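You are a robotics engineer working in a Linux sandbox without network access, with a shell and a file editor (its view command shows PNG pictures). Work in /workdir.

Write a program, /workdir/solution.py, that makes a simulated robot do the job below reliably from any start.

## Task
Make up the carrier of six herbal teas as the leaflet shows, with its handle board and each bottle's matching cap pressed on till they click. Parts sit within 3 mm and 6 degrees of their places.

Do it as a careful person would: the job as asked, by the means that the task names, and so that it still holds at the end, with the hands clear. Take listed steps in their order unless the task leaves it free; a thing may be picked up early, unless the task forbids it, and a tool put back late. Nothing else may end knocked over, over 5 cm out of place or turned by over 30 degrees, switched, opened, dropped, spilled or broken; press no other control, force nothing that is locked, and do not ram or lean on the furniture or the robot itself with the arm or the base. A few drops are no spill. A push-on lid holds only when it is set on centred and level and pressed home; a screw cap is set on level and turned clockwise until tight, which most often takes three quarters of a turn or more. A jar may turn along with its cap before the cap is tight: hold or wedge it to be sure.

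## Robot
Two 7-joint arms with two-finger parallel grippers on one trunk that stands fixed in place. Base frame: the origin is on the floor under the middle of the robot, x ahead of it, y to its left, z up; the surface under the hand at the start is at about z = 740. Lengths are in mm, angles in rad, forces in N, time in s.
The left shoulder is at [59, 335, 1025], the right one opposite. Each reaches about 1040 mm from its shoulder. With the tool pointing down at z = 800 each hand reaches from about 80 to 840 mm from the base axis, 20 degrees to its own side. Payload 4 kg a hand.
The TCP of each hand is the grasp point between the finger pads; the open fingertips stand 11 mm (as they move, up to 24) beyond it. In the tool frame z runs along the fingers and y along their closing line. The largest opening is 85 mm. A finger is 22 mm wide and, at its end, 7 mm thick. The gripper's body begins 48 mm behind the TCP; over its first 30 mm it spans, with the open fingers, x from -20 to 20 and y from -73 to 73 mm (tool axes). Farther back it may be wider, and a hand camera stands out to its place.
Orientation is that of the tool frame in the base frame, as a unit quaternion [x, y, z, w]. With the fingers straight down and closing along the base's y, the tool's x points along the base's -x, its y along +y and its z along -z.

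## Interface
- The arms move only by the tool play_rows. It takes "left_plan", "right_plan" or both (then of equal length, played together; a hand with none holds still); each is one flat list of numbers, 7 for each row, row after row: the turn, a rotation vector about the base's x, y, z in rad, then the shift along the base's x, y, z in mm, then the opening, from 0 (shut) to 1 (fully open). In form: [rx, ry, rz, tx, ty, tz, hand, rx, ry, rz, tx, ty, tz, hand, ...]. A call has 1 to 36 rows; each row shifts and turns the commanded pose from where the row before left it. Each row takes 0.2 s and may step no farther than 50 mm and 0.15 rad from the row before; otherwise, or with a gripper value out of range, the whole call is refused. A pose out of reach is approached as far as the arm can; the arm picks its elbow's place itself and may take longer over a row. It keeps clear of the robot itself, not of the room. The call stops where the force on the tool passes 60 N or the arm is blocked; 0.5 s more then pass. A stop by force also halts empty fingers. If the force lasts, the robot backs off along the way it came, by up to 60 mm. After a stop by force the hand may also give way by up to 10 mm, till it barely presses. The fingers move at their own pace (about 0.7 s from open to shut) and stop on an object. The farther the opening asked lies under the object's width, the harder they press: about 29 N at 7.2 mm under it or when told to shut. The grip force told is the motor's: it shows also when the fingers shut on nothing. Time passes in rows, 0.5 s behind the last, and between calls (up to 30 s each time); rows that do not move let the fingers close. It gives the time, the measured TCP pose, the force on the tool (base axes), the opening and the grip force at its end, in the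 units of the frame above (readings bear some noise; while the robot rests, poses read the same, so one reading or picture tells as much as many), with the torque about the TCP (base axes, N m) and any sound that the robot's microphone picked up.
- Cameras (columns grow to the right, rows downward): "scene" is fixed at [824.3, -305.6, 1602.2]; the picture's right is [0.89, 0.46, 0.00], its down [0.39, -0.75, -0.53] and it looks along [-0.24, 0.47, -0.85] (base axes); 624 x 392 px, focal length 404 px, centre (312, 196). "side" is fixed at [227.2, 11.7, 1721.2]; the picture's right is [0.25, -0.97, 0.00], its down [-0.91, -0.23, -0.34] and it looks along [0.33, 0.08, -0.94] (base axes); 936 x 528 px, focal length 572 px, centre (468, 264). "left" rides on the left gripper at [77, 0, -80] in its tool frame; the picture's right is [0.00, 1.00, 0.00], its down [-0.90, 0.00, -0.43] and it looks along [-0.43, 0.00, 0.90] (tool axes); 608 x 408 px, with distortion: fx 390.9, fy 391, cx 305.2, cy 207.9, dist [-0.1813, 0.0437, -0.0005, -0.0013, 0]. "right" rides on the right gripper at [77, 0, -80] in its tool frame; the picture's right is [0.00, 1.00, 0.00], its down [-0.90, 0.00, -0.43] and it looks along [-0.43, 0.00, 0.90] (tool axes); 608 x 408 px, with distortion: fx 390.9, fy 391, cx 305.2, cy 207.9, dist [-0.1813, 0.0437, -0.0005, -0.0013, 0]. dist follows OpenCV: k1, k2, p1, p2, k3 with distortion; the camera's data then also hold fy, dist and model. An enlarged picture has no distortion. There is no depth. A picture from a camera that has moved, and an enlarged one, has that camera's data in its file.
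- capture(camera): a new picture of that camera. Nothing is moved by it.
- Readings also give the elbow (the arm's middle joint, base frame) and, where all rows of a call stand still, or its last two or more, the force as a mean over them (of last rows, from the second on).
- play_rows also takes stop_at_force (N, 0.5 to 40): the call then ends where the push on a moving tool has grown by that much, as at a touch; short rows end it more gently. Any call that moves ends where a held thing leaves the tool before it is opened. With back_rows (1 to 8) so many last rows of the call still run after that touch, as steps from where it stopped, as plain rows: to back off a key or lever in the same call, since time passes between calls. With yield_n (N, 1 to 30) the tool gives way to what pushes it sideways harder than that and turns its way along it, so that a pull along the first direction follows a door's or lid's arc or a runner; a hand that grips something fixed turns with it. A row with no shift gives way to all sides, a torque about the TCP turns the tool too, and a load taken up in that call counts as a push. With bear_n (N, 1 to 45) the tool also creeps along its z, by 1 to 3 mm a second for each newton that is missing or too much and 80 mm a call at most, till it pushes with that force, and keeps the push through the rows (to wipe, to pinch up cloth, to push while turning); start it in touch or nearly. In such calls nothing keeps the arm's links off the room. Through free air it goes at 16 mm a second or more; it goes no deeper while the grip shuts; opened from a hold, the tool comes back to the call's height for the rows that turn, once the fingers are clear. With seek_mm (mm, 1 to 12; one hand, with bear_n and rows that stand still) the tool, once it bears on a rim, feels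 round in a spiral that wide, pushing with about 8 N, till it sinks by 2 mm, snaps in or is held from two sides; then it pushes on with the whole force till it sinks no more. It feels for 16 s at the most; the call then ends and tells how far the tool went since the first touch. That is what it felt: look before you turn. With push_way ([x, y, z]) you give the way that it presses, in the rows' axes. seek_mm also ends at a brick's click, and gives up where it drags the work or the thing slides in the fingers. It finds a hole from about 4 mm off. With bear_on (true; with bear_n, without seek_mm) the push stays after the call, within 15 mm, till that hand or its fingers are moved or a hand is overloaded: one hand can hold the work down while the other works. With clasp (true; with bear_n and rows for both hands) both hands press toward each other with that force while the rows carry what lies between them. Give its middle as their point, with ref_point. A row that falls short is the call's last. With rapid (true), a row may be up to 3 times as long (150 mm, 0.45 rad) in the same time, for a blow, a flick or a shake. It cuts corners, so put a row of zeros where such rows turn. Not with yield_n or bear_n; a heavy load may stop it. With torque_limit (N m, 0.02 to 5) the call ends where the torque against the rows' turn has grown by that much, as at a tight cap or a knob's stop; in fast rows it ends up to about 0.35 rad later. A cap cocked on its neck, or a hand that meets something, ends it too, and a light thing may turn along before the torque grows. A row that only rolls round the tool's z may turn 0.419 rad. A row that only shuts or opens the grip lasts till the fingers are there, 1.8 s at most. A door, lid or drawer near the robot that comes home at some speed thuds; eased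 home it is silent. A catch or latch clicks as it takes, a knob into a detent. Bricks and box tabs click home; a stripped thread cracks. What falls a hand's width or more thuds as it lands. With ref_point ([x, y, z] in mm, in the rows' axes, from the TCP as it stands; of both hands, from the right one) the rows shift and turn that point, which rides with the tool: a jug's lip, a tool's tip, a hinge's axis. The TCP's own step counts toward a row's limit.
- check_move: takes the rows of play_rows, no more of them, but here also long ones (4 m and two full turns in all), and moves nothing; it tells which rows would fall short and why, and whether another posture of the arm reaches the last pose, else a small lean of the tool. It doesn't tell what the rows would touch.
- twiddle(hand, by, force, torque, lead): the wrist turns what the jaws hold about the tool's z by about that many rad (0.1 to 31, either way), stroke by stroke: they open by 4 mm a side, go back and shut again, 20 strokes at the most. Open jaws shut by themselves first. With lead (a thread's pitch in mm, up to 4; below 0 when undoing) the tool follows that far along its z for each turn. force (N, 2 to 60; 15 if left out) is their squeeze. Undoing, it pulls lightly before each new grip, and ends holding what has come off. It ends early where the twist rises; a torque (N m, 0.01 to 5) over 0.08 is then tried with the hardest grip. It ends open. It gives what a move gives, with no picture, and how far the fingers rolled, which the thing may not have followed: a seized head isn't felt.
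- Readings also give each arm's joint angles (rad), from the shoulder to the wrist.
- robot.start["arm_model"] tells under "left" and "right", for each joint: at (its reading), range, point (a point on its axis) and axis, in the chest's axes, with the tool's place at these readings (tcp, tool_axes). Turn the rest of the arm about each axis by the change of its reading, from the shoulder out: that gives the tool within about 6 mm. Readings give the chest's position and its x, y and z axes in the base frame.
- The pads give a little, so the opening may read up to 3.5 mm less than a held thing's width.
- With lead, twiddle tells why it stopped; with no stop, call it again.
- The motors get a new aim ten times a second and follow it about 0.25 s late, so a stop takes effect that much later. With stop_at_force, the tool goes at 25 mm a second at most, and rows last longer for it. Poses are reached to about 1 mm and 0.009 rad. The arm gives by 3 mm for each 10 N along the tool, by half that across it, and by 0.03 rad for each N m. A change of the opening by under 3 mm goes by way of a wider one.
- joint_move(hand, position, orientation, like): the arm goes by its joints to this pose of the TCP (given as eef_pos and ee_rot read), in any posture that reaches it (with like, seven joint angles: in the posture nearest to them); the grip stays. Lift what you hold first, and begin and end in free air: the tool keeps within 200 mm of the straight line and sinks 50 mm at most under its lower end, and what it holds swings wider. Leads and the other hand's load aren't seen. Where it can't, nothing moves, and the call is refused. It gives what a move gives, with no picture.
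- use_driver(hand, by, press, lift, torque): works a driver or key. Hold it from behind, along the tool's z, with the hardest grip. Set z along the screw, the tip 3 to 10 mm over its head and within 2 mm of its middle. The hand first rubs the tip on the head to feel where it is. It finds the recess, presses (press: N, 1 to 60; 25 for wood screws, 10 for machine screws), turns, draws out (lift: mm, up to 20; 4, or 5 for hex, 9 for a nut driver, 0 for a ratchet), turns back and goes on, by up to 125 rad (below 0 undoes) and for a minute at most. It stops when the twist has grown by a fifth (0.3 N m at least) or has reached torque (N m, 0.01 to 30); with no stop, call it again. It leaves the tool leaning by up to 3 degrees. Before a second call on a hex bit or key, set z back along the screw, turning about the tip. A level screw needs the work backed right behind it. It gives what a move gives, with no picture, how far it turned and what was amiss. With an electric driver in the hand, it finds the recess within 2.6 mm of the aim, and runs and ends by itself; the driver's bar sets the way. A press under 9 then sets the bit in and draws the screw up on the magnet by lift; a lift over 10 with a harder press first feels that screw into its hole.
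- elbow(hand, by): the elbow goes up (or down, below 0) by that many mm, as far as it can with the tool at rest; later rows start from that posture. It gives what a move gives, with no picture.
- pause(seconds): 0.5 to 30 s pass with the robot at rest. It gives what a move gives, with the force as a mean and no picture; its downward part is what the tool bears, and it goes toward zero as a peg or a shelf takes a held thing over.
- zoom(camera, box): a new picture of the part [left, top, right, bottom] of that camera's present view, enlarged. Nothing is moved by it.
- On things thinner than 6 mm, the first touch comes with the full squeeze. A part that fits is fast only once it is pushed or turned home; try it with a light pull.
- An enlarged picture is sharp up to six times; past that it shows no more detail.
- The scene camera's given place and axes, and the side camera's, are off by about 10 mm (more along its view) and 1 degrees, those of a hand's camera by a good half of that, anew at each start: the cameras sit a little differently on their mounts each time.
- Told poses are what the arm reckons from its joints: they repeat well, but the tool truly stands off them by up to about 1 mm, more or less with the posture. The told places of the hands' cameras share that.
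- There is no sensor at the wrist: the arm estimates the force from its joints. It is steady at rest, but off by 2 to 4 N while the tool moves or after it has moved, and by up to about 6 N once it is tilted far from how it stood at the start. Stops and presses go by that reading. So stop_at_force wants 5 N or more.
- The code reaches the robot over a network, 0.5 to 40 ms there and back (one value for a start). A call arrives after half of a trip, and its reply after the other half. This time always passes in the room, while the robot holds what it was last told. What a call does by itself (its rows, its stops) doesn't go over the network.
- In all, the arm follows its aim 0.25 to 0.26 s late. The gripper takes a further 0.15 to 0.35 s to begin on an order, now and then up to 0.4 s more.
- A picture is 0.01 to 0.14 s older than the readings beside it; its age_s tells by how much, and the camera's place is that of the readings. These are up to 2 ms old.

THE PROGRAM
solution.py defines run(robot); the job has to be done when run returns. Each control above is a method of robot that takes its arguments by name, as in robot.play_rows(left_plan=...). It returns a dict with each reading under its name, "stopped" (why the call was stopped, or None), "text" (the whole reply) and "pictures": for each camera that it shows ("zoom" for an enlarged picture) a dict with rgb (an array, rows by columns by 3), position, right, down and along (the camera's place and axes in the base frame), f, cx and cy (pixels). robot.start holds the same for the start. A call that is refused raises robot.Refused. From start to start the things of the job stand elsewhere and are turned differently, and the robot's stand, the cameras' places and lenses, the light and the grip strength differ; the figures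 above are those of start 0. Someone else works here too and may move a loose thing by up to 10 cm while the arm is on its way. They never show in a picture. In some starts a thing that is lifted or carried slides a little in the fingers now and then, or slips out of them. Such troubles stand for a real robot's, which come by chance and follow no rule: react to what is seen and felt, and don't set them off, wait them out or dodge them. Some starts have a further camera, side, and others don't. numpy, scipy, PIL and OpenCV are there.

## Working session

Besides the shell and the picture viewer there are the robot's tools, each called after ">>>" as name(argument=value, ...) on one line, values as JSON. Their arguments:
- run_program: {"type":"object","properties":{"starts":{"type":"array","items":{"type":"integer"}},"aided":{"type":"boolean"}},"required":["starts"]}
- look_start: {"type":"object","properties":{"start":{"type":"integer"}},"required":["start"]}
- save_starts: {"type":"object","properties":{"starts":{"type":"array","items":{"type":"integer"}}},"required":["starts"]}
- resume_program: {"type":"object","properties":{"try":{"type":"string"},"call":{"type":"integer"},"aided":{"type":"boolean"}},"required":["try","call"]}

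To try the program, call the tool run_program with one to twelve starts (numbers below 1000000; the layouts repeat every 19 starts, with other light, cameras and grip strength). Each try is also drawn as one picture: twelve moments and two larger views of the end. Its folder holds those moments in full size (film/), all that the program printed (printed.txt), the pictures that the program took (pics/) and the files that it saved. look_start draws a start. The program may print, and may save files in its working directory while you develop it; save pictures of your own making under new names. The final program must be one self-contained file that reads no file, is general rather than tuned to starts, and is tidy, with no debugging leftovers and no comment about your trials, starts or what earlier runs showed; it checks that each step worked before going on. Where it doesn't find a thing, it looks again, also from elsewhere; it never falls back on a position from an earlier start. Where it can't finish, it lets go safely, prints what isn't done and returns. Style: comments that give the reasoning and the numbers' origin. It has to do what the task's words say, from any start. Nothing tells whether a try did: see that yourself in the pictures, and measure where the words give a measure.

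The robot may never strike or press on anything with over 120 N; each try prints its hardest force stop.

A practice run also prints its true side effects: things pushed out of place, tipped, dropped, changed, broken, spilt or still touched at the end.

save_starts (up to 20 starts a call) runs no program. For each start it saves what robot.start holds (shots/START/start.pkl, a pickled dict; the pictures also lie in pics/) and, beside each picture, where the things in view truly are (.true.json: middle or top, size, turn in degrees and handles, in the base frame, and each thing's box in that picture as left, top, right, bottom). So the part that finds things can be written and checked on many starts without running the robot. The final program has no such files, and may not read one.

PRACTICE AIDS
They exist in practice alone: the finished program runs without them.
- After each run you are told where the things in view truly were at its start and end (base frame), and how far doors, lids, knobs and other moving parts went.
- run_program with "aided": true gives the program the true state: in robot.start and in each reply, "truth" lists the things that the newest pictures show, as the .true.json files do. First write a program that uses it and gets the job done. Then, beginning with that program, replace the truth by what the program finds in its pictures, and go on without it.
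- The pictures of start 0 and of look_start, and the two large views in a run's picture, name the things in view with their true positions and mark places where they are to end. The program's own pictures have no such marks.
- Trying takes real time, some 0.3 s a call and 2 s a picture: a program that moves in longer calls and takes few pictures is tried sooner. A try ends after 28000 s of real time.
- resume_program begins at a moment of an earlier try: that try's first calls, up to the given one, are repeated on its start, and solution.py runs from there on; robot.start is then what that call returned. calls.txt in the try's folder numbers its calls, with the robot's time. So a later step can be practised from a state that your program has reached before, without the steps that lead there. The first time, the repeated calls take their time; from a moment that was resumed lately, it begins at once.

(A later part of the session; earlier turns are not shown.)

```bash
cd /workdir && cat dev/src/45_fallen.py dev/src/50_bench.py
```

```text
# ---------------------------------------------------------------- parts that have fallen

def stereo(views):
    """Points and colours of all that shows an edge or a grain in the first view. The
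    others were taken a few cm from it, and are laid on it for one height after another."""
    first = views[0]
    v, u = np.mgrid[:first.rgb.shape[0], :first.rgb.shape[1]].astype(np.float32)
    lens = first.lens
    matrix = np.array([[lens['f'], 0, lens['cx']], [0, lens.get('fy', lens['f']), lens['cy']], [0, 0, 1]])
    flat = cv2.undistortPointsIter(np.stack([u, v], -1).reshape(-1, 1, 2), matrix, np.array(lens['dist'], float),
                                   None, None, (cv2.TERM_CRITERIA_COUNT, 20, 0))
    rays = np.concatenate([flat.reshape(*u.shape, 2), np.ones_like(u)[..., None]], -1) @ first.axes.T
    rays = (rays / np.maximum(-rays[..., 2:], 0.05)).astype(np.float32)
    # Gleams and the hand's shadow move with the camera, so only fine detail is compared.
    detail = [view.rgb - cv2.GaussianBlur(view.rgb, (0, 0), 2.5) for view in views]
    drops = 1 / np.linspace(1 / (first.eye[2] - TABLE + 15), 1 / (first.eye[2] - TABLE - 185), 90)
    costs = np.zeros((len(drops), *u.shape), np.float32)
    for k, drop in enumerate(drops):
        each = []
        for view, image in zip(views[1:], detail[1:]):
            coarse = view.pixels(first.eye + drop * rays[2::4, 2::4] - 0.5 * drop * (rays[2::4, 2::4] - rays[1::4, 1::4]))
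            uv = cv2.resize(coarse.astype(np.float32), u.shape[::-1])
            unlike = cv2.transform(cv2.absdiff(view.read(image, uv), detail[0]), np.ones((1, 3), np.float32))
            each.append(cv2.blur(np.where(view.sees(uv), np.minimum(unlike, 30), 30), (5, 5)))
        # Of two opposite views, one may have the point hidden.
        costs[k] = np.minimum(each[0], each[2]) + np.minimum(each[1], each[3])
    best = np.clip(costs.argmin(0), 1, len(drops) - 2)
    a, b, c = (np.take_along_axis(costs, (best + k)[None], 0)[0] for k in (-1, 0, 1))
    rival = np.where(np.abs(np.arange(len(drops))[:, None, None] - best) > 4, costs, np.inf).min(0)
    good = (rival > 1.35 * b + 1.0) & (b <= np.minimum(a, c)) & (first.clear > 0)
    good &= cv2.blur(good.astype(np.float32), (5, 5)) > 0.5
    # An edge lends its height to the pixels beside it: only its crest is kept.
    good &= cv2.Canny(first.rgb.astype(np.uint8), 8, 16, L2gradient=True) > 0
    step = best + 0.5 * (a - c) / np.maximum(a - 2 * b + c, 1e-3)
    points = first.eye + rays * np.interp(step, np.arange(len(drops)), drops)[..., None]
    points = points[good]
    return points[cKDTree(points).query(points, 5)[0][:, -1] < 4]


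# The rest of each board's half outline, with the wood on its left, and the round parts'
# profiles (radius, z) with the corners at which a ring shows.
LOWER_EDGES = {
    'divider': [[(0, 0), (56.5, 0)], [(3.25, 33), (0, 33)]],
    'handle': [[(0, 0), (24.5, 0), (26.75, 5), (26.75, 33), (33.25, 33), (33.25, 5), (35.5, 0), (86.5, 0)],
               [(0, 151), (27.5, 151), (36.3, 147.3), (40, 138.5), (36.3, 129.7), (27.5, 126), (0, 126)]]}
PROFILE = {
    'bottle': ([(0, 0), (23.5, 0), (25.3, 4), (25.3, 21), (25.3, 76), (25.3, 84), (23, 93), (18.5, 101.5),
                (15.7, 105), (15.7, 113), (15.5, 124), (13, 124), (13, 123)], (1, 3, 4, 7, 10, 11)),
    'cap': ([(17, 1), (17, 0), (19, 0), (19, 14.5), (0, 14.5)], (1, 2, 3))}

FLIP = np.array([0, 0, HEIGHT['cap']]), np.diag([1.0, -1, -1])


def outline(kind):
    half = np.vstack([path(*[(x, 0, z) for x, z in line]) for line in [OUTLINE[kind]] + LOWER_EDGES[kind]])
    return np.vstack([half, half * [-1, 1, 1, 1, 1, -1]])


def silhouette(kind, eye):
    """The edges that a part shows to an eye anywhere in its frame."""
    if kind in OUTLINE:
        rows = outline(kind)
        narrow = ((eye - rows[:, :3]) * np.cross(rows[:, 3:], (0, -1, 0))).sum(1) > 0
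        rows[:, 1] = np.where(narrow, -2.5, 2.5) * np.sign(eye[1])
        return rows
    corners, rings = PROFILE[kind]
    corners, rows = np.array([(r, 0, z) for r, z in corners], float), []
    far, toward = np.hypot(*eye[:2]) + 1e-6, np.arctan2(eye[1], eye[0])
    for r, _, z, dr, _, dz in path(*corners):
        grazing = (r + dr * (eye[2] - z) / dz) / far if dz > 0.5 else 2
        for a in toward + np.array([1, -1]) * np.arccos(grazing) if abs(grazing) < 0.9 else ():
            rows.append([r * np.cos(a), r * np.sin(a), z, dr * np.cos(a), dr * np.sin(a), dz])
    for k in rings:
        circle = ring(corners[k, 0], corners[k, 2])
        out, up = circle[:, :2] @ eye[:2] / corners[k, 0] - corners[k, 0], eye[2] - corners[k, 2]
        facing = [dz * out - dr * up > 0.1 * np.hypot(dr, dz) * np.linalg.norm(eye)
                  for dr, _, dz in np.diff(corners[k - 1:k + 2], axis=0)]
        rows += list(circle[facing[0] | facing[1]])
    return np.array(rows)


def features(kind):
    """Where on a part the stereo finds points: a board's outline, a cap's rims, all over a bottle."""
    if kind in OUTLINE:
        return outline(kind)[:, :3]
    if kind == 'cap':
        return np.vstack([ring(r, z)[:, :3] for r, z in ((19, 14.5), (19, 0), (17, 0))])
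    return np.vstack([ring(r, z)[:, :3] for r, _, z, *_ in path(*[(r, 0, z) for r, z in PROFILE[kind][0][1:]], step=2)])


def triangles(points, count, size, rng):
    """Chance triples of points no farther apart than size: their sides, middles and axes."""
    a, b, c = points[rng.integers(len(points), size=(3, 12 * count))]
    sides = np.linalg.norm([b - a, c - b, a - c], axis=2).T
    normal = np.cross(b - a, c - a)
    keep = np.nonzero((sides.max(1) < size) & (np.linalg.norm(normal, axis=1) > 0.02 * size ** 2))[0][:count]
    x, z = ((v / np.linalg.norm(v, axis=1, keepdims=True)) for v in ((b - a)[keep], normal[keep]))
    return sides[keep], (a + b + c)[keep] / 3, np.stack([x, np.cross(z, x), z], -1)


def guesses(kind, cloud, count=10):
    """Poses in which a part passes through most points of a cloud. Triangles of the cloud are
    laid on like triangles of the part; the best of these are drawn onto their nearest points."""
    rng, model = np.random.default_rng(0), features(kind)
    cloud = cloud[np.unique(np.round(cloud / 3), axis=0, return_index=True)[1]]
    size = np.ptp(model, axis=0).max()
    if len(cloud) < 20:
        return []
    there, here = triangles(cloud, 20000, size, rng), triangles(model, 200000, size, rng)
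    if not len(there[0]):
        return []
    like = cKDTree(here[0]).query(there[0], 4)[1].ravel()
    axes = np.repeat(there[2], 4, 0) @ here[2][like].transpose(0, 2, 1)
    places = np.repeat(there[1], 4, 0) - np.einsum('kij,kj->ki', axes, here[1][like])
    lowest = places[:, 2] + (axes[:, 2] @ model[::len(model) // 40].T).min(1)
    places, axes = places[lowest > TABLE - 8], axes[lowest > TABLE - 8]
    # A table of the part's nearest point for each 2 mm cell round it.
    corner = model.min(0) - 12
    cells = np.stack(np.meshgrid(*[np.arange(a, b + 12, 2.0) for a, b in zip(corner, model.max(0))], indexing='ij'), -1)
    nearest = model[cKDTree(model).query(cells)[1]].astype(np.float32)

    def match(points, places, axes, spread):
        local = (points[None] - places[:, None]).astype(np.float32) @ axes.astype(np.float32)
        index = np.clip(((local - corner) / 2).round().astype(int), 0, np.array(cells.shape[:3]) - 1)
        near = nearest[index[..., 0], index[..., 1], index[..., 2]]
        return near, np.exp(-0.5 * ((local - near) ** 2).sum(2) / spread ** 2)

    some = cloud[rng.permutation(len(cloud))[:250]]
    score = np.hstack([match(some, places[k:k + 2000], axes[k:k + 2000], 3.5)[1].sum(1)
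                       for k in range(0, len(places) + 1, 2000)])
    best = np.argsort(-score)[:300]
    places, axes = places[best], axes[best]
    for spread in np.linspace(5, 2, 16):
        near, weight = match(cloud, places, axes, spread)
        share = weight[..., None] / (weight.sum(1)[:, None, None] + 1e-9)
        mine, theirs = (share * near).sum(1), (share * cloud).sum(1)
        u, _, v = np.linalg.svd((share * (cloud - theirs[:, None])).transpose(0, 2, 1) @ (near - mine[:, None]))
        u[..., 2] *= np.sign(np.linalg.det(u @ v))[:, None]
        axes = u @ v
        places = theirs - np.einsum('kij,kj->ki', axes, mine)
    found = []
    for k in np.argsort(-weight.sum(1)):
        if all(np.linalg.norm(places[k] - p) + 60 * np.linalg.norm(axes[k, :, 2] - a[:, 2]) > 12 for p, a in found):
            found.append((places[k], axes[k]))
    return found[:count]


def fit_freely(views, kind, pose, slack=4.0, swing=0.08):
    middle = at(0, 0, HEIGHT[kind] / 2)

    def edges(eye):
        return silhouette(kind, eye + middle[0]) - np.r_[middle[0], 0, 0, 0]

    turns = swing, swing, swing * (kind in OUTLINE)
    pose, agree = fit(views, edges, None, join(pose, middle), (slack, slack, slack, *turns), 3.5)
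    return join(pose, undo(middle)), agree


def judge(views, thing, known):
    """Fits a part in any pose, less what known things in front of it hide. Gives
    how well its edges agree, or 0 if it is not of the right colour."""
    hidden = [hull for t in known if apart(t.pose, thing.pose) < 300 for hull in t.hulls(thing.middle()[2] + 6)]
    views = [view.without(hidden) for view in views]
    thing.pose, agree = fit_freely(views, thing.kind, thing.pose)
    if thing.kind == 'cap':         # its edges fit either way up
        thing.pose, over = sorted((thing.pose, join(thing.pose, FLIP)), key=lambda pose: -pose[1][2, 2])
    tint = thing.tint(views)
    if thing.kind == 'cap' and hollow(views, thing.pose):
        thing.pose = over
    if thing.kind == 'bottle':
        fitting = tea(tint) == thing.colour and tint[thing.colour] > 0.12
    else:
        fitting = tint[thing.colour or 'wood'] > 0.6
    points = place(thing.pose, features(thing.kind))
    free = points[:, 2].min() > TABLE - 8 and all((t.gaps(points) < -1.5).mean() < 0.1 for t in known)
    new = all(t.kind != thing.kind or np.linalg.norm(t.middle() - thing.middle()) > 8 for t in known)
    return agree * fitting * free * new


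def find_fallen(views, cloud, kind, colour, known, poses=()):
    """The best pose for a part among the points that no known thing accounts for.
    Past x = 820 stands the leaflet, and no hand reaches anything there."""
    points = cloud[(cloud[:, 2] > TABLE + 2) & (cloud[:, 0] < 820)]
    points = points[np.min([t.gaps(points) for t in known], 0) > 2.5]
    if kind != 'bottle':
        votes = np.zeros(len(points))
        for view in views:
            painted = colour_map(view.rgb.reshape(-1, 3))[colour or 'wood'].reshape(view.clear.shape)
            uv = view.pixels(points[None])
            beside = view.read(cv2.dilate(painted.astype(np.float32), np.ones((7, 7))), uv) > 0.5
            votes += (view.sees(uv) * np.where(beside, 1, -2))[0]
        points = points[votes > 0]
    poses = list(poses) + guesses(kind, points)
    if kind in OUTLINE and len(points):
        # A board that stands shows little but its top edge.
        top = board_edges(kind, 999 * UP)
        high = points[np.abs(points[:, 2] - TABLE - HEIGHT[kind] - 5) < 12]
        for middle in high[:: 1 + len(high) // 3]:
            poses += [pose for _, pose in search(views, top[top[:, 2] == HEIGHT[kind]], WOOD, middle[2] - HEIGHT[kind],
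                                                 middle, 60, np.arange(-90, 90, 3.0), 1)]
    if kind == 'bottle':
        poses += [pose for _, pose in search(views, MOUTH, BLUE, TABLE + FLOOR, known[0].pose[0], 100, count=6)]
    if kind == 'cap':
        poses += [pose for _, pose in search(views, CAP_TOP, TINT[colour], TABLE, views[0].eye, 170, count=4)]
    things = [Thing(kind, pose, colour) for pose in poses]
    return max([(judge(views, thing, known), thing) for thing in things] + [(0, None)], key=lambda found: found[0])


# ---------------------------------------------------------------- the bench

# The leaflet's steps: kind, colour and seat in the carrier, whose red dot is at +y.
# Cells lie 60 mm apart; a cap that is home has its foot 113.5 mm over its bottle's.
CELLS = [(colour, x, y) for colour, y in (('yellow', 60), ('red', 0), ('green', -60)) for x in (30, -30)]
STEPS = ([('divider', None, (0, y, FLOOR, 0)) for y in (30, -30)] + [('handle', None, (0, 0, FLOOR, 90))]
         + [('bottle', colour, (x, y, FLOOR, 0)) for colour, x, y in CELLS]
         + [('cap', colour, (x, y, FLOOR + 113.5, 0)) for colour, x, y in CELLS])
# Openings on the way to a part and on letting go: what the neighbours leave room for.
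OPENING = {'divider': (24, 22), 'handle': (25, 25), 'bottle': (52, 46), 'cap': (56, 50)}
TOP = TABLE + FLOOR + HEIGHT['handle']      # nothing stands taller
# The left camera's x and y at z = 1150, and the tool's tilt: at 25 it looks straight down.
SURVEY = [(590, 310, 12), (700, 310, 25), (700, 80, 25), (700, -100, 25), (590, -60, 12), (570, 130, 15)]
ELSEWHERE = [(520, 230, 0), (640, 390, 18), (750, 200, 32), (730, -20, 32), (640, -150, 15), (520, -80, 0)]


def grip_on(kind, tilt, shift):
    """The tool's pose in a part's frame as it grips it, shifted along the part's x."""
    lean, axes = np.radians(tilt), tool(0, tilt)
    if kind in OUTLINE:     # a point 12 mm up the pads, 9 mm under the top edge
        up, height = 12, HEIGHT[kind] - 9
    elif kind == 'bottle':  # flat on the neck, the pads' corners just over the collar at 112
        up, height = 4, 117 + 8 * np.tan(lean)
    else:                   # the pads' corners 3 mm over the cap's foot
        up, height = 3, 6 + 11 * np.sin(lean)
    return np.array([shift, 0, height]) - axes[:, 2] * (tip(WIDTH[kind]) - up), axes


class Bench:
    """Knows where things are, and moves the hands among them."""

    def __init__(self, robot):
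        self.robot = robot
        self.left, self.right = Hand(robot, 'left'), Hand(robot, 'right')
        self.carrier = self.rack = None
        self.loose, self.fallen, self.placed = [], [], []
        self.views = []     # those of the last survey
        self.tried, self.awkward = [], []       # grips and parts that have failed
        self.sought = collections.Counter()     # searches in vain, for each sort of part
        self.dot = None     # 1 or -1: the carrier stands with its red dot to the left or right

    def other(self, hand):
        return self.right if hand is self.left else self.left

    def user(self, kind):
        """The hand that puts in parts of a kind."""
        return self.right if kind == 'handle' else self.left

    def things(self):
        return [t for t in (self.carrier, self.rack) if t] + self.loose + self.fallen + self.placed

    def move_carrier(self, pose):
        self.carrier.pose = pose
        for thing in self.placed:
            thing.pose = join(pose, thing.seat)

    def outside(self, thing):
        return (np.abs(place(undo(self.carrier.pose), thing.pose[0])[:2]) > (65.5, 95.5)).any()

    def goal(self, seat):
        x, y, z, yaw = seat
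        return join(self.carrier.pose, at(x, self.dot * y, z, yaw))

    def clearance(self, points, but=None):
        gaps = [t.gaps(points).min() for t in self.things()
                if t is not but and np.linalg.norm(t.pose[0] - points[0]) < 450]
        return min(gaps + [WALL - 8 - points[:, 1].max()])

    def choose(self, hand, thing, goal):
        """The grip, and the part's turn here and at its goal, with most room round the hand.
        It must reach a little above both, where the part moves straight. Gives (cost, ...)."""
        board = thing.kind in OUTLINE
        points = [hand_points(opening) for opening in OPENING[thing.kind]]

        def cheapest(pose, yaws, grip, rise, points):
            best = np.inf, pose
            for yaw in yaws:
                turned = pose[0], pose[1] @ spin(yaw)
                there, absolute = join(turned, grip), heading(turned[1][:, 0])
                if abs(absolute) < 115 and hand.spare(raised(there, rise)) > 0:
                    room = self.clearance(place(there, points), thing)
                    if room > 1:
                        cost = 30 / min(room, 20) + abs(absolute) / 100 + 5 * max(0, hand.strain(there) - 1)
                        best = min(best, (cost, turned), key=lambda found: found[0])
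            return best

        best = (np.inf,)
        for tilt in {'divider': (25, 30, 35, 20), 'handle': (40, 43, 46, 49)}.get(thing.kind, range(6, 36, 3)):
            for shift in (0,) if board else (0, 2, 4):
                grip = grip_on(thing.kind, tilt, shift)
                cost = abs(tilt - 25) / 20 if board else tilt / 12 + shift / 3
                put = cheapest(goal, (0, 180) if board else (0, -8, 8), grip, 72, points[1])
                if cost + put[0] < best[0]:
                    here = thing.pose if board else at(*thing.pose[0])
                    take = cheapest(here, (0, 180) if board else range(-75, 76, 15), grip, 30, points[0])
                    best = min(best, (cost + put[0] + take[0], grip, take[1], put[1]), key=lambda found: found[0])
        return best

    def handy(self, thing):
        """Whether a standing part can be taken and put in its seat with room to spare."""
        seat = next(step[2] for step in STEPS[len(self.placed):] if step[:2] == (thing.kind, thing.colour))
        return self.choose(self.user(thing.kind), thing, self.goal(seat))[0] < (9 if thing.kind in OUTLINE else 16)

    def travel(self, hand, goal=None, opening=None, above=False):
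        """Up, across and down; with above, it stops over the goal. Anything may have been
        moved since it was seen, so the crossing is over the tallest thing there is. Boards
        only move between the rack and the carrier, and are carried just over those."""
        fingers, load = hand_points(round(hand.opening)), hand.load_points()

        def under(height, pose):
            return max(0.0, height - place(pose, np.vstack([fingers, load]))[:, 2].min())

        def free(pose):
            return (self.clearance(place(pose, load)) > 9 and self.clearance(place(pose, fingers)) > 1 and
                    all(t.gaps(place(pose, load)).min() > 30 for t in self.loose if t.kind == 'bottle'))

        low = (TABLE + 32, TABLE + 92) if goal and hand.load and hand.load.kind in OUTLINE and hand.first else ()
        for height in low + (TOP + 14,):
            way = hand.route(*(hand.within_reach(raised(p, under(height, p))) for p in (hand.aim, goal or hand.aim)))
            dip = max(under(height - 8, pose) for pose in along(way))
            way = [hand.within_reach(raised(pose, dip)) for pose in way]
            if height > TOP or all(free(pose) for pose in along(way, 15)):
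                break
        # The first 30 mm are straight up, before the wrist leans for reach.
        way.insert(0, hand.within_reach(raised(hand.aim, min(30, under(height, hand.aim)))))
        way += [goal] if goal and not above else []
        way = [b for a, b in zip([hand.aim] + way, way)
               if np.linalg.norm(a[0] - b[0]) + 100 * np.linalg.norm(a[1] - b[1]) > 0.5]
        hand.go(*way or [hand.aim], opening=opening, pace=30 if hand.load else 45)
        hand.lift_elbow()

    def park(self, hand):
        """Takes a hand to its rest, and there to its usual posture if the wrist has flipped."""
        self.travel(hand, hand.rest)
        if np.abs(np.subtract(hand.joints, hand.posture)).max() > 1.5:
            dbg('POSTURE', hand.joints, hand.posture)
            hand.read(self.robot.joint_move(hand=hand.side, position=hand.rest[0].tolist(), like=hand.posture,
                                            orientation=Rot.from_matrix(hand.rest[1]).as_quat().tolist()))
            hand.aim, hand.moves = hand.pose, 1

    def look_from(self, hand, x, y, z, tilt):
        camera = np.array([x, y, z], float), tool(0, tilt)
        self.travel(hand, hand.within_reach(join(camera, (-LENS[0], np.eye(3)))), WIDE)
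        return hand.look()

    def unfold(self, hand):
        """At the start the last joint is near its stop. Half a turn, away from the stop,
        brings the camera to the far side; the pictures on the way true the camera."""
        pictures = [self.robot.start['pictures'][hand.side]]
        left = hand is self.left
        yaw = 90 if (hand.joints[6] > 0) != left else -90
        for pose in ((np.array([480.0, 150 if left else -220, 1030]), tool(yaw, 5)), hand.rest):
            hand.go(pose, opening=WIDE)
            pictures.append(hand.picture())
        hand.posture = hand.joints
        for shift in (40, -80, 40):
            if hand.calibrate(pictures):
                break
            hand.go((hand.aim[0] + [shift, 0, 0], hand.aim[1]))
            pictures.append(hand.picture())
        return [hand.view(picture) for picture in pictures]

    def missing(self, wanted):
        """The sorts of part that the steps want and that aren't standing anywhere."""
        have, lacking = [(t.kind, t.colour) for t in self.loose], []
        for step in wanted:
            have.remove(step[:2]) if step[:2] in have else lacking.append(step[:2])
        return lacking

    def survey(self, wanted, views=()):
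        """Finds the carrier and all parts that stand loose. If fewer are seen than
        the steps still to do want, it looks from elsewhere too."""
        self.views, before = list(views), [t for t in self.loose if t.kind in OUTLINE]
        views, carrier = self.views, None
        for places in (SURVEY, ELSEWHERE):
            views += [self.look_from(self.left, x, y, 1150, tilt) for x, y, tilt in places]
            hidden = [hull for t in self.placed for hull in t.hulls(TABLE + HEIGHT['carrier'] + 13)]
            carrier = find_carrier(views, hidden, self.carrier) or carrier
            if not carrier:
                continue
            self.carrier = carrier
            self.move_carrier(carrier.pose)
            found = find_bottles(views, (600, 150), (300, 340))
            found += [cap for colour in TINT for cap in find_caps(views, colour, (600, 70), (300, 410))]
            for kind in {step[0] for step in wanted} & set(OUTLINE):
                found += find_boards(views, kind, [t.pose for t in before if t.kind == kind])
            self.loose = [t for t in found if self.outside(t)]
            dividers = [t.pose for t in self.loose if t.kind == 'divider']
            if len(dividers) == 2 and not self.rack:        # its middle slot is the one on the right
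                self.rack = Thing('rack', min(dividers, key=lambda pose: pose[0][1]))
            dbg('survey', self.carrier.pose[0], heading(self.carrier.pose[1][:, 0]), [(str(t), t.pose[0].round().tolist()) for t in self.loose], 'missing', self.missing(wanted))
            if not self.missing(wanted):
                break
        if not carrier:
            raise Setback('the carrier was not found')

    def find_dot(self):
        """The red dot is on one long face, 80 mm from its middle and 37 up. If that spot
        of the near face is bare wood, the carrier stands the other way round."""
        spot, views = place(self.carrier.pose, [-65.5, 80, 37] + lattice(0, (3, 1.5), (3, 1.5))), list(self.views)
        hidden = [hull for t in self.loose if t.pose[0][0] < spot[0, 0] for hull in t.hulls()]
        for aside in (0, -90, 90, None):
            seen = [shares(view.without(hidden).colours(spot)) for view in views
                    if unit(spot[0] - view.eye) @ self.carrier.pose[1][:, 0] > 0.15]
            dbg('dot', ['%.2f/%.2f' % (s['red'], s['wood']) for s in seen])
            if any(s['red'] > 0.3 for s in seen):
                return 1
            if aside is not None:
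                views.append(self.look_from(self.left, spot[0, 0] - 110, spot[0, 1] + aside, 1100, 18))
        return -1 if any(s['wood'] > 0.9 for s in seen) else 1
```

```bash
cd /workdir && cat dev/src/60_rescue.py
```

```text
# ---------------------------------------------------------------- getting parts back

SITES = [(730, -70), (650, 120), (560, -90), (680, -240), (690, 310), (500, 280), (470, 60), (500, -300)]
MEETING = np.array([460.0, -20, 1000])      # where a part changes hands, over the low caps
Pinch = collections.namedtuple('Pinch', 'pose middle width deeper cost')


@functools.lru_cache(maxsize=None)
def pinches(kind):
    """All ways to hold a part, in its own frame. Each begins as the middle between the pads,
    their closing line, the way in, the width, and how far past the middle the pads'
    leading corner must get and may get. The pose is that of the fingertips."""
    x, y, z = np.eye(3)
    turns = [spin(yaw) for yaw in range(0, 180, 15)]
    if kind in OUTLINE:
        rows = outline(kind)
        inward = np.cross(rows[:, 3:], y)
        ways = [(row[:3] + 9 * way, y, way, 5, 9, 12) for row, way in zip(rows[::4], inward[::4])
                if Thing(kind, at(0, 0, 0)).gaps(row[None, :3] - 3 * way)[0] > 0]
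        # Flat, a divider is held across its height and the handle by the bar over its hole.
        height, width, half = (33, 66, 44) if kind == 'divider' else (160.5, 19, 22)
        ways += [(shift * x + height * z, z, way, width, 0.5, 6)
                 for shift in range(-half, half + 1, 11) for way in (y, -y)]
    elif kind == 'bottle':
        ways = [(height * z, a @ y, side * a @ x, width, 9, 13) for a in turns for side in (1, -1)
                for height, width in ((25, 50.6), (45, 50.6), (58, 50.6), (72, 50.6), (119, 31))]
        ways += [(118 * z, a @ y, -z, 31, 4, 5) for a in turns]
    else:
        ways = [(7.25 * z, a @ y, side * z, 38, 1, 5) for a in turns for side in (1, -1)]
        ways += [(7.25 * z, z, side * a @ x, 14.5, -4, 2) for a in turns[::2] for side in (1, -1)]
    found = []
    for middle, line, way, width, least, most in ways:
        for lean in np.radians([0, 12, -12, 24, -24, 36, -36, 46, -46]):
            fingers = turn(lean * line) @ way
            tips = middle + fingers * (least - 11 * abs(np.sin(lean))) / np.cos(lean)
            # The farther the weight hangs from the pads, the sooner the part swings in them.
            cost = abs(lean) + np.linalg.norm(middle - 0.45 * HEIGHT[kind] * z) / HEIGHT[kind]
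            found += [Pinch((tips, np.column_stack([np.cross(side * line, fingers), side * line, fingers])),
                            middle, width, most - least, cost) for side in (1, -1)]
    return found


def spread(pinch):
    """The opening on the way in."""
    return round(pinch.width + (14 if pinch.width == 5 else 10))


def closed(pinch):
    return backed(pinch.pose, tip(pinch.width))


def reaching(pinch):
    """Points of the open hand at a pinch and on its way in."""
    points = hand_points(spread(pinch))
    return np.vstack([place(backed(pinch.pose, tip(spread(pinch)) + back), points) for back in (0, 15, 45)])


def upright(pinch):
    """Whether the part can be set on its foot from that pinch, the wrist leaning by 47 degrees at most."""
    return pinch.pose[1][2, 2] < -0.68 and abs(pinch.pose[1][2, 1]) < 0.1


def bare(views, points):
    """Whether most views that have these points of the worktop show it grey and without an edge."""
    votes = []
    for view in views:
        uv = view.pixels(points)
        if view.sees(uv).all():
            rise = [np.abs(view.read(view.rgb, uv + d) - view.read(view.rgb, uv - d)).mean(1) for d in 2 * np.eye(2)]
            votes.append(np.max(rise) < 22 and shares(view.read(view.rgb, uv))['grey'] > 0.97)
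    return len(votes) and np.mean(votes) > 0.3


class Rescuer(Bench):
    """Finds a part that has fallen, however it lies, and stands it on the worktop again."""

    def scan(self, x, y):
        hand, x = self.left if y > -110 else self.right, np.clip(x, 520, 720)
        self.park(self.other(hand))
        views = [self.look_from(hand, x + dx, min(y, 360) + dy, 1110, 25 if x > 600 else 15)
                 for dx, dy in ((0, 0), (40, 0), (0, 40), (-40, 0), (0, -40))]
        return views[0], stereo(views)

    def seek(self, kind, colour, near):
        """Scans where the part was lost and then all over. Gives the part and the cloud of all else."""
        views, cloud = list(self.views), np.zeros((0, 3))
        for site in ([] if near is None else [near[:2]]) + SITES:
            view, points = self.scan(*site)
            views, cloud = views + [view], np.vstack([cloud, points])
            agree, thing = find_fallen(nearest(views, view.eye, 6), points, kind, colour, self.things())
            dbg('seek', kind, site, '%.2f' % agree, thing.middle() if agree else '')
            if agree > 0.4 and np.linalg.norm(thing.middle()[:2] - site) > 70:
                view, points = self.scan(*thing.middle()[:2])
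                views, cloud = views + [view], np.vstack([cloud, points])
                agree, thing = find_fallen(nearest(views, view.eye, 6), points, kind, colour, self.things(), [thing.pose])
            if agree > (0.42 if kind == 'bottle' else 0.52):
                dbg('FOUND', thing, '%.2f' % agree, thing.middle(), 'tilt %.0f' % np.degrees(angle(thing.pose[1][:, 2], UP)))
                cloud = cloud[cloud[:, 2] > TABLE + 7]
                return thing, cloud[np.min([t.gaps(cloud) for t in self.things() + [thing]], 0) > 5]
        raise Setback(f'no {Thing(kind, None, colour)} was found')

    def pick_ways(self, thing, cloud):
        """The pinches that a hand can get to, as (cost, hand, pinch), the best first."""
        tree, alone, ways = cKDTree(cloud), Thing(thing.kind, at(0, 0, 0)), []
        for pinch in pinches(thing.kind):
            pose = join(thing.pose, closed(pinch))
            tilt = angle(pose[1][:, 2], -UP)
            hands = [hand for hand in (self.left, self.right)
                     if tilt < 1.05 and hand.spare(raised(pose, 10)) > 0 and hand.strain(pose) < 1]
            points = reaching(pinch) if hands else None
            if not hands or alone.gaps(points).min() < 1:
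                continue
            points = place(thing.pose, points)
            room = min(self.clearance(points, thing), tree.query(points, distance_upper_bound=12)[0].min() - 1.5)
            if room > 0.3 and points[:, 2].min() > TABLE - 1.5:
                tried = sum(np.linalg.norm(pose[0] - p) + 40 * np.linalg.norm(pose[1] - a) < 25 for p, a in self.tried)
                # A full bottle held beside its middle swings down in the pads as it is lifted.
                lever = np.linalg.norm((place(thing.pose, pinch.middle) - thing.middle())[:2]) * (thing.kind == 'bottle')
                cost = pinch.cost + tilt + 3 / min(room, 8) + 2 * tried + 1.5 * (not upright(pinch)) + (lever / 30) ** 2
                ways += [(cost + hand.strain(pose) + 10 / (10 + hand.spare(pose)), hand, pinch) for hand in hands]
        return sorted(ways, key=lambda way: way[0])

    def meeting(self, giver, kind, given):
        """How the other hand can take over so that it can stand the part up: its pinch,
        and the part's pose in the air in which both wrists are most at ease."""
        taker, alone, ways = self.other(giver), Thing(kind, at(0, 0, 0)), []
        held = closed(given)
        tree = cKDTree(np.vstack([place(held, hand_points(round(given.width))), reaching(given)]))
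        for pinch in filter(upright, pinches(kind)):
            points = reaching(pinch)
            between = angle(held[1][:, 2], pinch.pose[1][:, 2])
            room = tree.query(points, distance_upper_bound=30)[0].min() if between > 1.2 else 0
            if room > (6 if kind == 'cap' else 9) and alone.gaps(points).min() > 1:
                ways.append((pinch.cost + 20 / min(room, 30), pinch))
        best = np.inf, None, None
        for cost, pinch in sorted(ways, key=lambda way: way[0])[:12]:
            across = unit(pinch.pose[1][:, 2] - held[1][:, 2])      # toward the giver's wrist
            for yaw in (-30, 0, 30):
                side = spin(yaw) @ [0, 1 if giver is self.left else -1, 0]
                level = Rot.align_vectors([side], [across])[0].as_matrix()
                for roll in np.radians(np.arange(0, 360, 20)):
                    axes = turn(roll * side) @ level
                    pose = MEETING - axes @ (held[0] + pinch.pose[0]) / 2, axes
                    tools = join(pose, held), join(pose, closed(pinch))
                    strain = max(giver.strain(tools[0]), taker.strain(tools[1]))
                    rising = max(t[1][2, 2] for t in tools)
                    # An open bottle's mouth never points down.
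                    if strain < 1 and rising < 0.1 and (kind != 'bottle' or axes[2, 2] > -0.1):
                        best = min(best, (cost + 2 * strain + rising, pinch, pose), key=lambda found: found[0])
        return best[1:]

    def close_on(self, hand, thing, pinch):
        """From 45 mm before a pinch: looks, feels its way in as deep as it may, and grips."""
        giver = self.other(hand)
        view = hand.look()
        if giver.load is thing:
            view = view.without([place(giver.pose, hull) for hull in finger_hulls(giver.opening)])
        pose, agree = fit_freely([view], thing.kind, thing.pose, 2.0, 0.0)
        dbg('close_on', thing, pose[0] - thing.pose[0], '%.2f' % agree)
        if agree < 0.2:
            raise Setback(f'the {thing} has moved', thing.middle())
        thing.pose = pose if agree > 0.4 else thing.pose
        tips = join(thing.pose, pinch.pose)
        way, ready = tips[1][:, 2], backed(tips, tip(spread(pinch)))
        hand.go(backed(ready, 35), pace=15)
        touched = hand.feel(7, (27, 3), (8 + pinch.deeper, 1), way=way)
        short = (ready[0] - hand.pose[0]) @ way
        dbg('felt', touched, '%.1f' % short)
        if short > 2.5:
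            raise Setback(f'the fingers touched something on the way to the {thing}', thing.middle())
        # The tips swing forward as the fingers close.
        hand.go(backed(hand.pose if touched else hand.aim, tip(pinch.width) - tip(spread(pinch))), pace=10)
        hand.grip(0)
        if abs(hand.opening - pinch.width) > 3.8:
            raise Setback(f'the fingers missed the {thing}', thing.middle())
        # The pads have squared the part and brought it to their middle.
        hold = undo(backed(pinch.pose, (tips[0] - hand.pose[0]) @ way))
        hand.load, hand.hold, hand.width, hand.first = thing, hold, pinch.width, None
        hand.source = None if upright(pinch) else hand.pose

    def review(self, hand):
        """Looks with both cameras how the load really sits: it may have swung about the
        closing line, which the holder's alone can't tell. Gives that swing."""
        own, load = hand.look(), hand.load
        views = own, self.other(hand).look().without([place(own.tool, h) for h in finger_hulls(hand.opening)])
        pivot = join(own.tool, at(0, 0, tip(hand.width) - 10))
        within = join(undo(pivot), join(own.tool, hand.hold))

        def edges(eye):
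            rows = silhouette(load.kind, place(undo(within), eye))
            return np.c_[place(within, rows[:, :3]), rows[:, 3:] @ within[1].T]

        fits = []
        for swing in np.arange(-0.75, 0.8, 0.15):
            start = join(pivot, (np.zeros(3), turn((0, swing, 0))))
            start = nudge(views[1], edges, None, start, lattice((8, 2), 0, (8, 2), 0, (0.06, 0.03), 0))
            pose, agree = fit(views, edges, None, start, (2, 0.7, 2, 0.01, 0.05, 0.01))
            fits.append((agree - 0.15 * abs(swing), pose))
        agree, pose = max(fits + [(fit(views, edges, None, pivot, (1, 0.7, 1, 0.01, 0.01, 0.01))[1] + 0.04, pivot)],
                          key=lambda found: found[0])
        dbg('review', load, '%.2f' % agree, place(undo(pivot), pose[0]), np.degrees(rotvec(pivot[1].T @ pose[1])))
        pose = pose if agree > 0.33 else pivot
        load.pose = join(pose, within)
        hand.hold = join(undo(own.tool), load.pose)
        return abs(rotvec(pivot[1].T @ pose[1])[1])

    def hand_over(self, giver, given):
        """The other hand takes the load over in the air. If the load
        has swung in the pads, the meeting is planned anew."""
        taker, thing = self.other(giver), giver.load
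        for last in (False, False, True):
            pinch, pose = self.meeting(giver, thing.kind, given._replace(pose=backed(undo(giver.hold), -tip(given.width))))
            if not pinch:
                raise Setback(f'the {thing} cannot change hands as it is held')
            self.travel(giver, giver.carrying(pose))
            ready = backed(join(pose, pinch.pose), tip(spread(pinch)))
            taker.go(*taker.route(taker.aim, backed(ready, 130))[1:], opening=spread(pinch), pace=30)
            if self.review(giver) < 0.15 or last:
                break
            self.park(taker)
        taker.go(backed(join(thing.pose, pinch.pose), tip(spread(pinch)) + 45), pace=20)
        self.close_on(taker, thing, pinch)
        giver.let_go(min(WIDE, giver.width + 14))
        giver.go(backed(giver.aim, 30), backed(giver.aim, 110), pace=15)
        self.park(giver)

    def spots(self, hand):
        """Free places on the worktop for the load, those with most room round them first.
        Places from which it is hard to take again come last."""
        load = hand.load
        points = load.points()
        foot = np.unique(points[:, :2].round(), axis=0) @ np.eye(2, 3)
        others = np.vstack([hull for t in self.things() for hull in t.hulls()])
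        places = lattice((180, 15), (315, 15), (180, 15)) + (600, 115, 0)
        feet = np.einsum('kij,nj->kni', spin(places[:, 2:])[:, :2], foot) + places[:, None, :2]
        # The gripper passes over the caps and the rack, but needs room beside taller things.
        low, high = (cKDTree(some[:, :2]).query(feet)[0].min(1) for some in (others, others[others[:, 2] > TABLE + 30]))
        cost = 50 / np.clip(low, 1, 30) + 250 / np.clip(high, 1, 110) + np.linalg.norm(places[:, :2] - hand.aim[0][:2], axis=1) / 300
        around = (foot[:, None] + lattice((8, 4), (8, 4), 0)).reshape(-1, 3)
        fingers, awkward = hand_points(round(hand.width + 20)), []
        for k in np.argsort(cost + 99 * (low < 11))[:min(2500, (low >= 11).sum())]:
            pose = at(*places[k, :2], TABLE, places[k, 2])
            there = hand.carrying(pose)
            if (hand.spare(raised(there, 30)) > 0 and hand.strain(there) < 1 and bare(self.views, place(pose, around))
                    and self.clearance(place(there, fingers)) > 6):
                if len(awkward) < 150 and not self.handy(Thing(load.kind, pose, load.colour)):
                    awkward.append(pose)
                else:
                    yield pose
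        yield from awkward

    def set_down(self, hand):
        """Stands the load on the worktop, by touch. A board stands on its edge."""
        load, taken = hand.load, []
        for pose in self.spots(hand):
            if any(apart(pose, other) < 60 for other in taken):
                continue
            dbg('set_down', load, pose[0], heading(pose[1][:, 0]))
            self.travel(hand, hand.within_reach(raised(hand.carrying(pose), 30)), above=True)
            hand.go(hand.within_reach(raised(hand.carrying(pose), 60)), raised(hand.carrying(pose), 28), pace=20)
            hand.feel(7, (14, 3), (24, 1.5))
            over = join(hand.pose, hand.hold)[0][2] - TABLE
            dbg('stood %.1f' % over)
            hand.go(hand.pose)
            taken.append(pose)
            if over < 11 or len(taken) > 3:
                hand.let_go(hand.width + 20)
                load.pose = pose
                self.loose.append(load)
                hand.go(backed(hand.aim, 25), raised(backed(hand.aim, 25), 20), pace=12)
                return
        raise Setback(f'there is no free place for the {load}')

    def lay_back(self, hand):
        """Lays the load where and as it was picked up, by touch."""
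        self.travel(hand, hand.within_reach(raised(hand.source, 40)))
        hand.feel(7, (45, 2))
        hand.let_go(min(WIDE, hand.width + 10))
        hand.go(backed(hand.pose, 45), pace=12)

    def rescue(self, thing, cloud):
        """Picks a part up as it lies, changes hands if it can't be stood up so, and sets it down."""
        for _, hand, pinch in self.pick_ways(thing, cloud)[:12]:
            if upright(pinch) or self.meeting(hand, thing.kind, pinch)[0]:
                break
        else:
            raise Setback(f'the {thing} cannot be gripped as it lies', thing.middle())
        ready = backed(join(thing.pose, pinch.pose), tip(spread(pinch)))
        dbg('RESCUE', hand.side, pinch.middle, pinch.width, 'tilt %.0f' % np.degrees(angle(ready[1][:, 2], -UP)), '' if upright(pinch) else 'handover')
        self.tried.append(join(thing.pose, closed(pinch)))
        self.park(self.other(hand))
        self.travel(hand, hand.within_reach(backed(ready, 45)), spread(pinch))
        self.close_on(hand, thing, pinch)
        self.fallen.remove(thing)
        hand.feel(25, (25, 3), way=UP)
        if not upright(pinch):
            self.hand_over(hand, pinch)
            hand = self.other(hand)
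        self.set_down(hand)
        self.park(hand)
```

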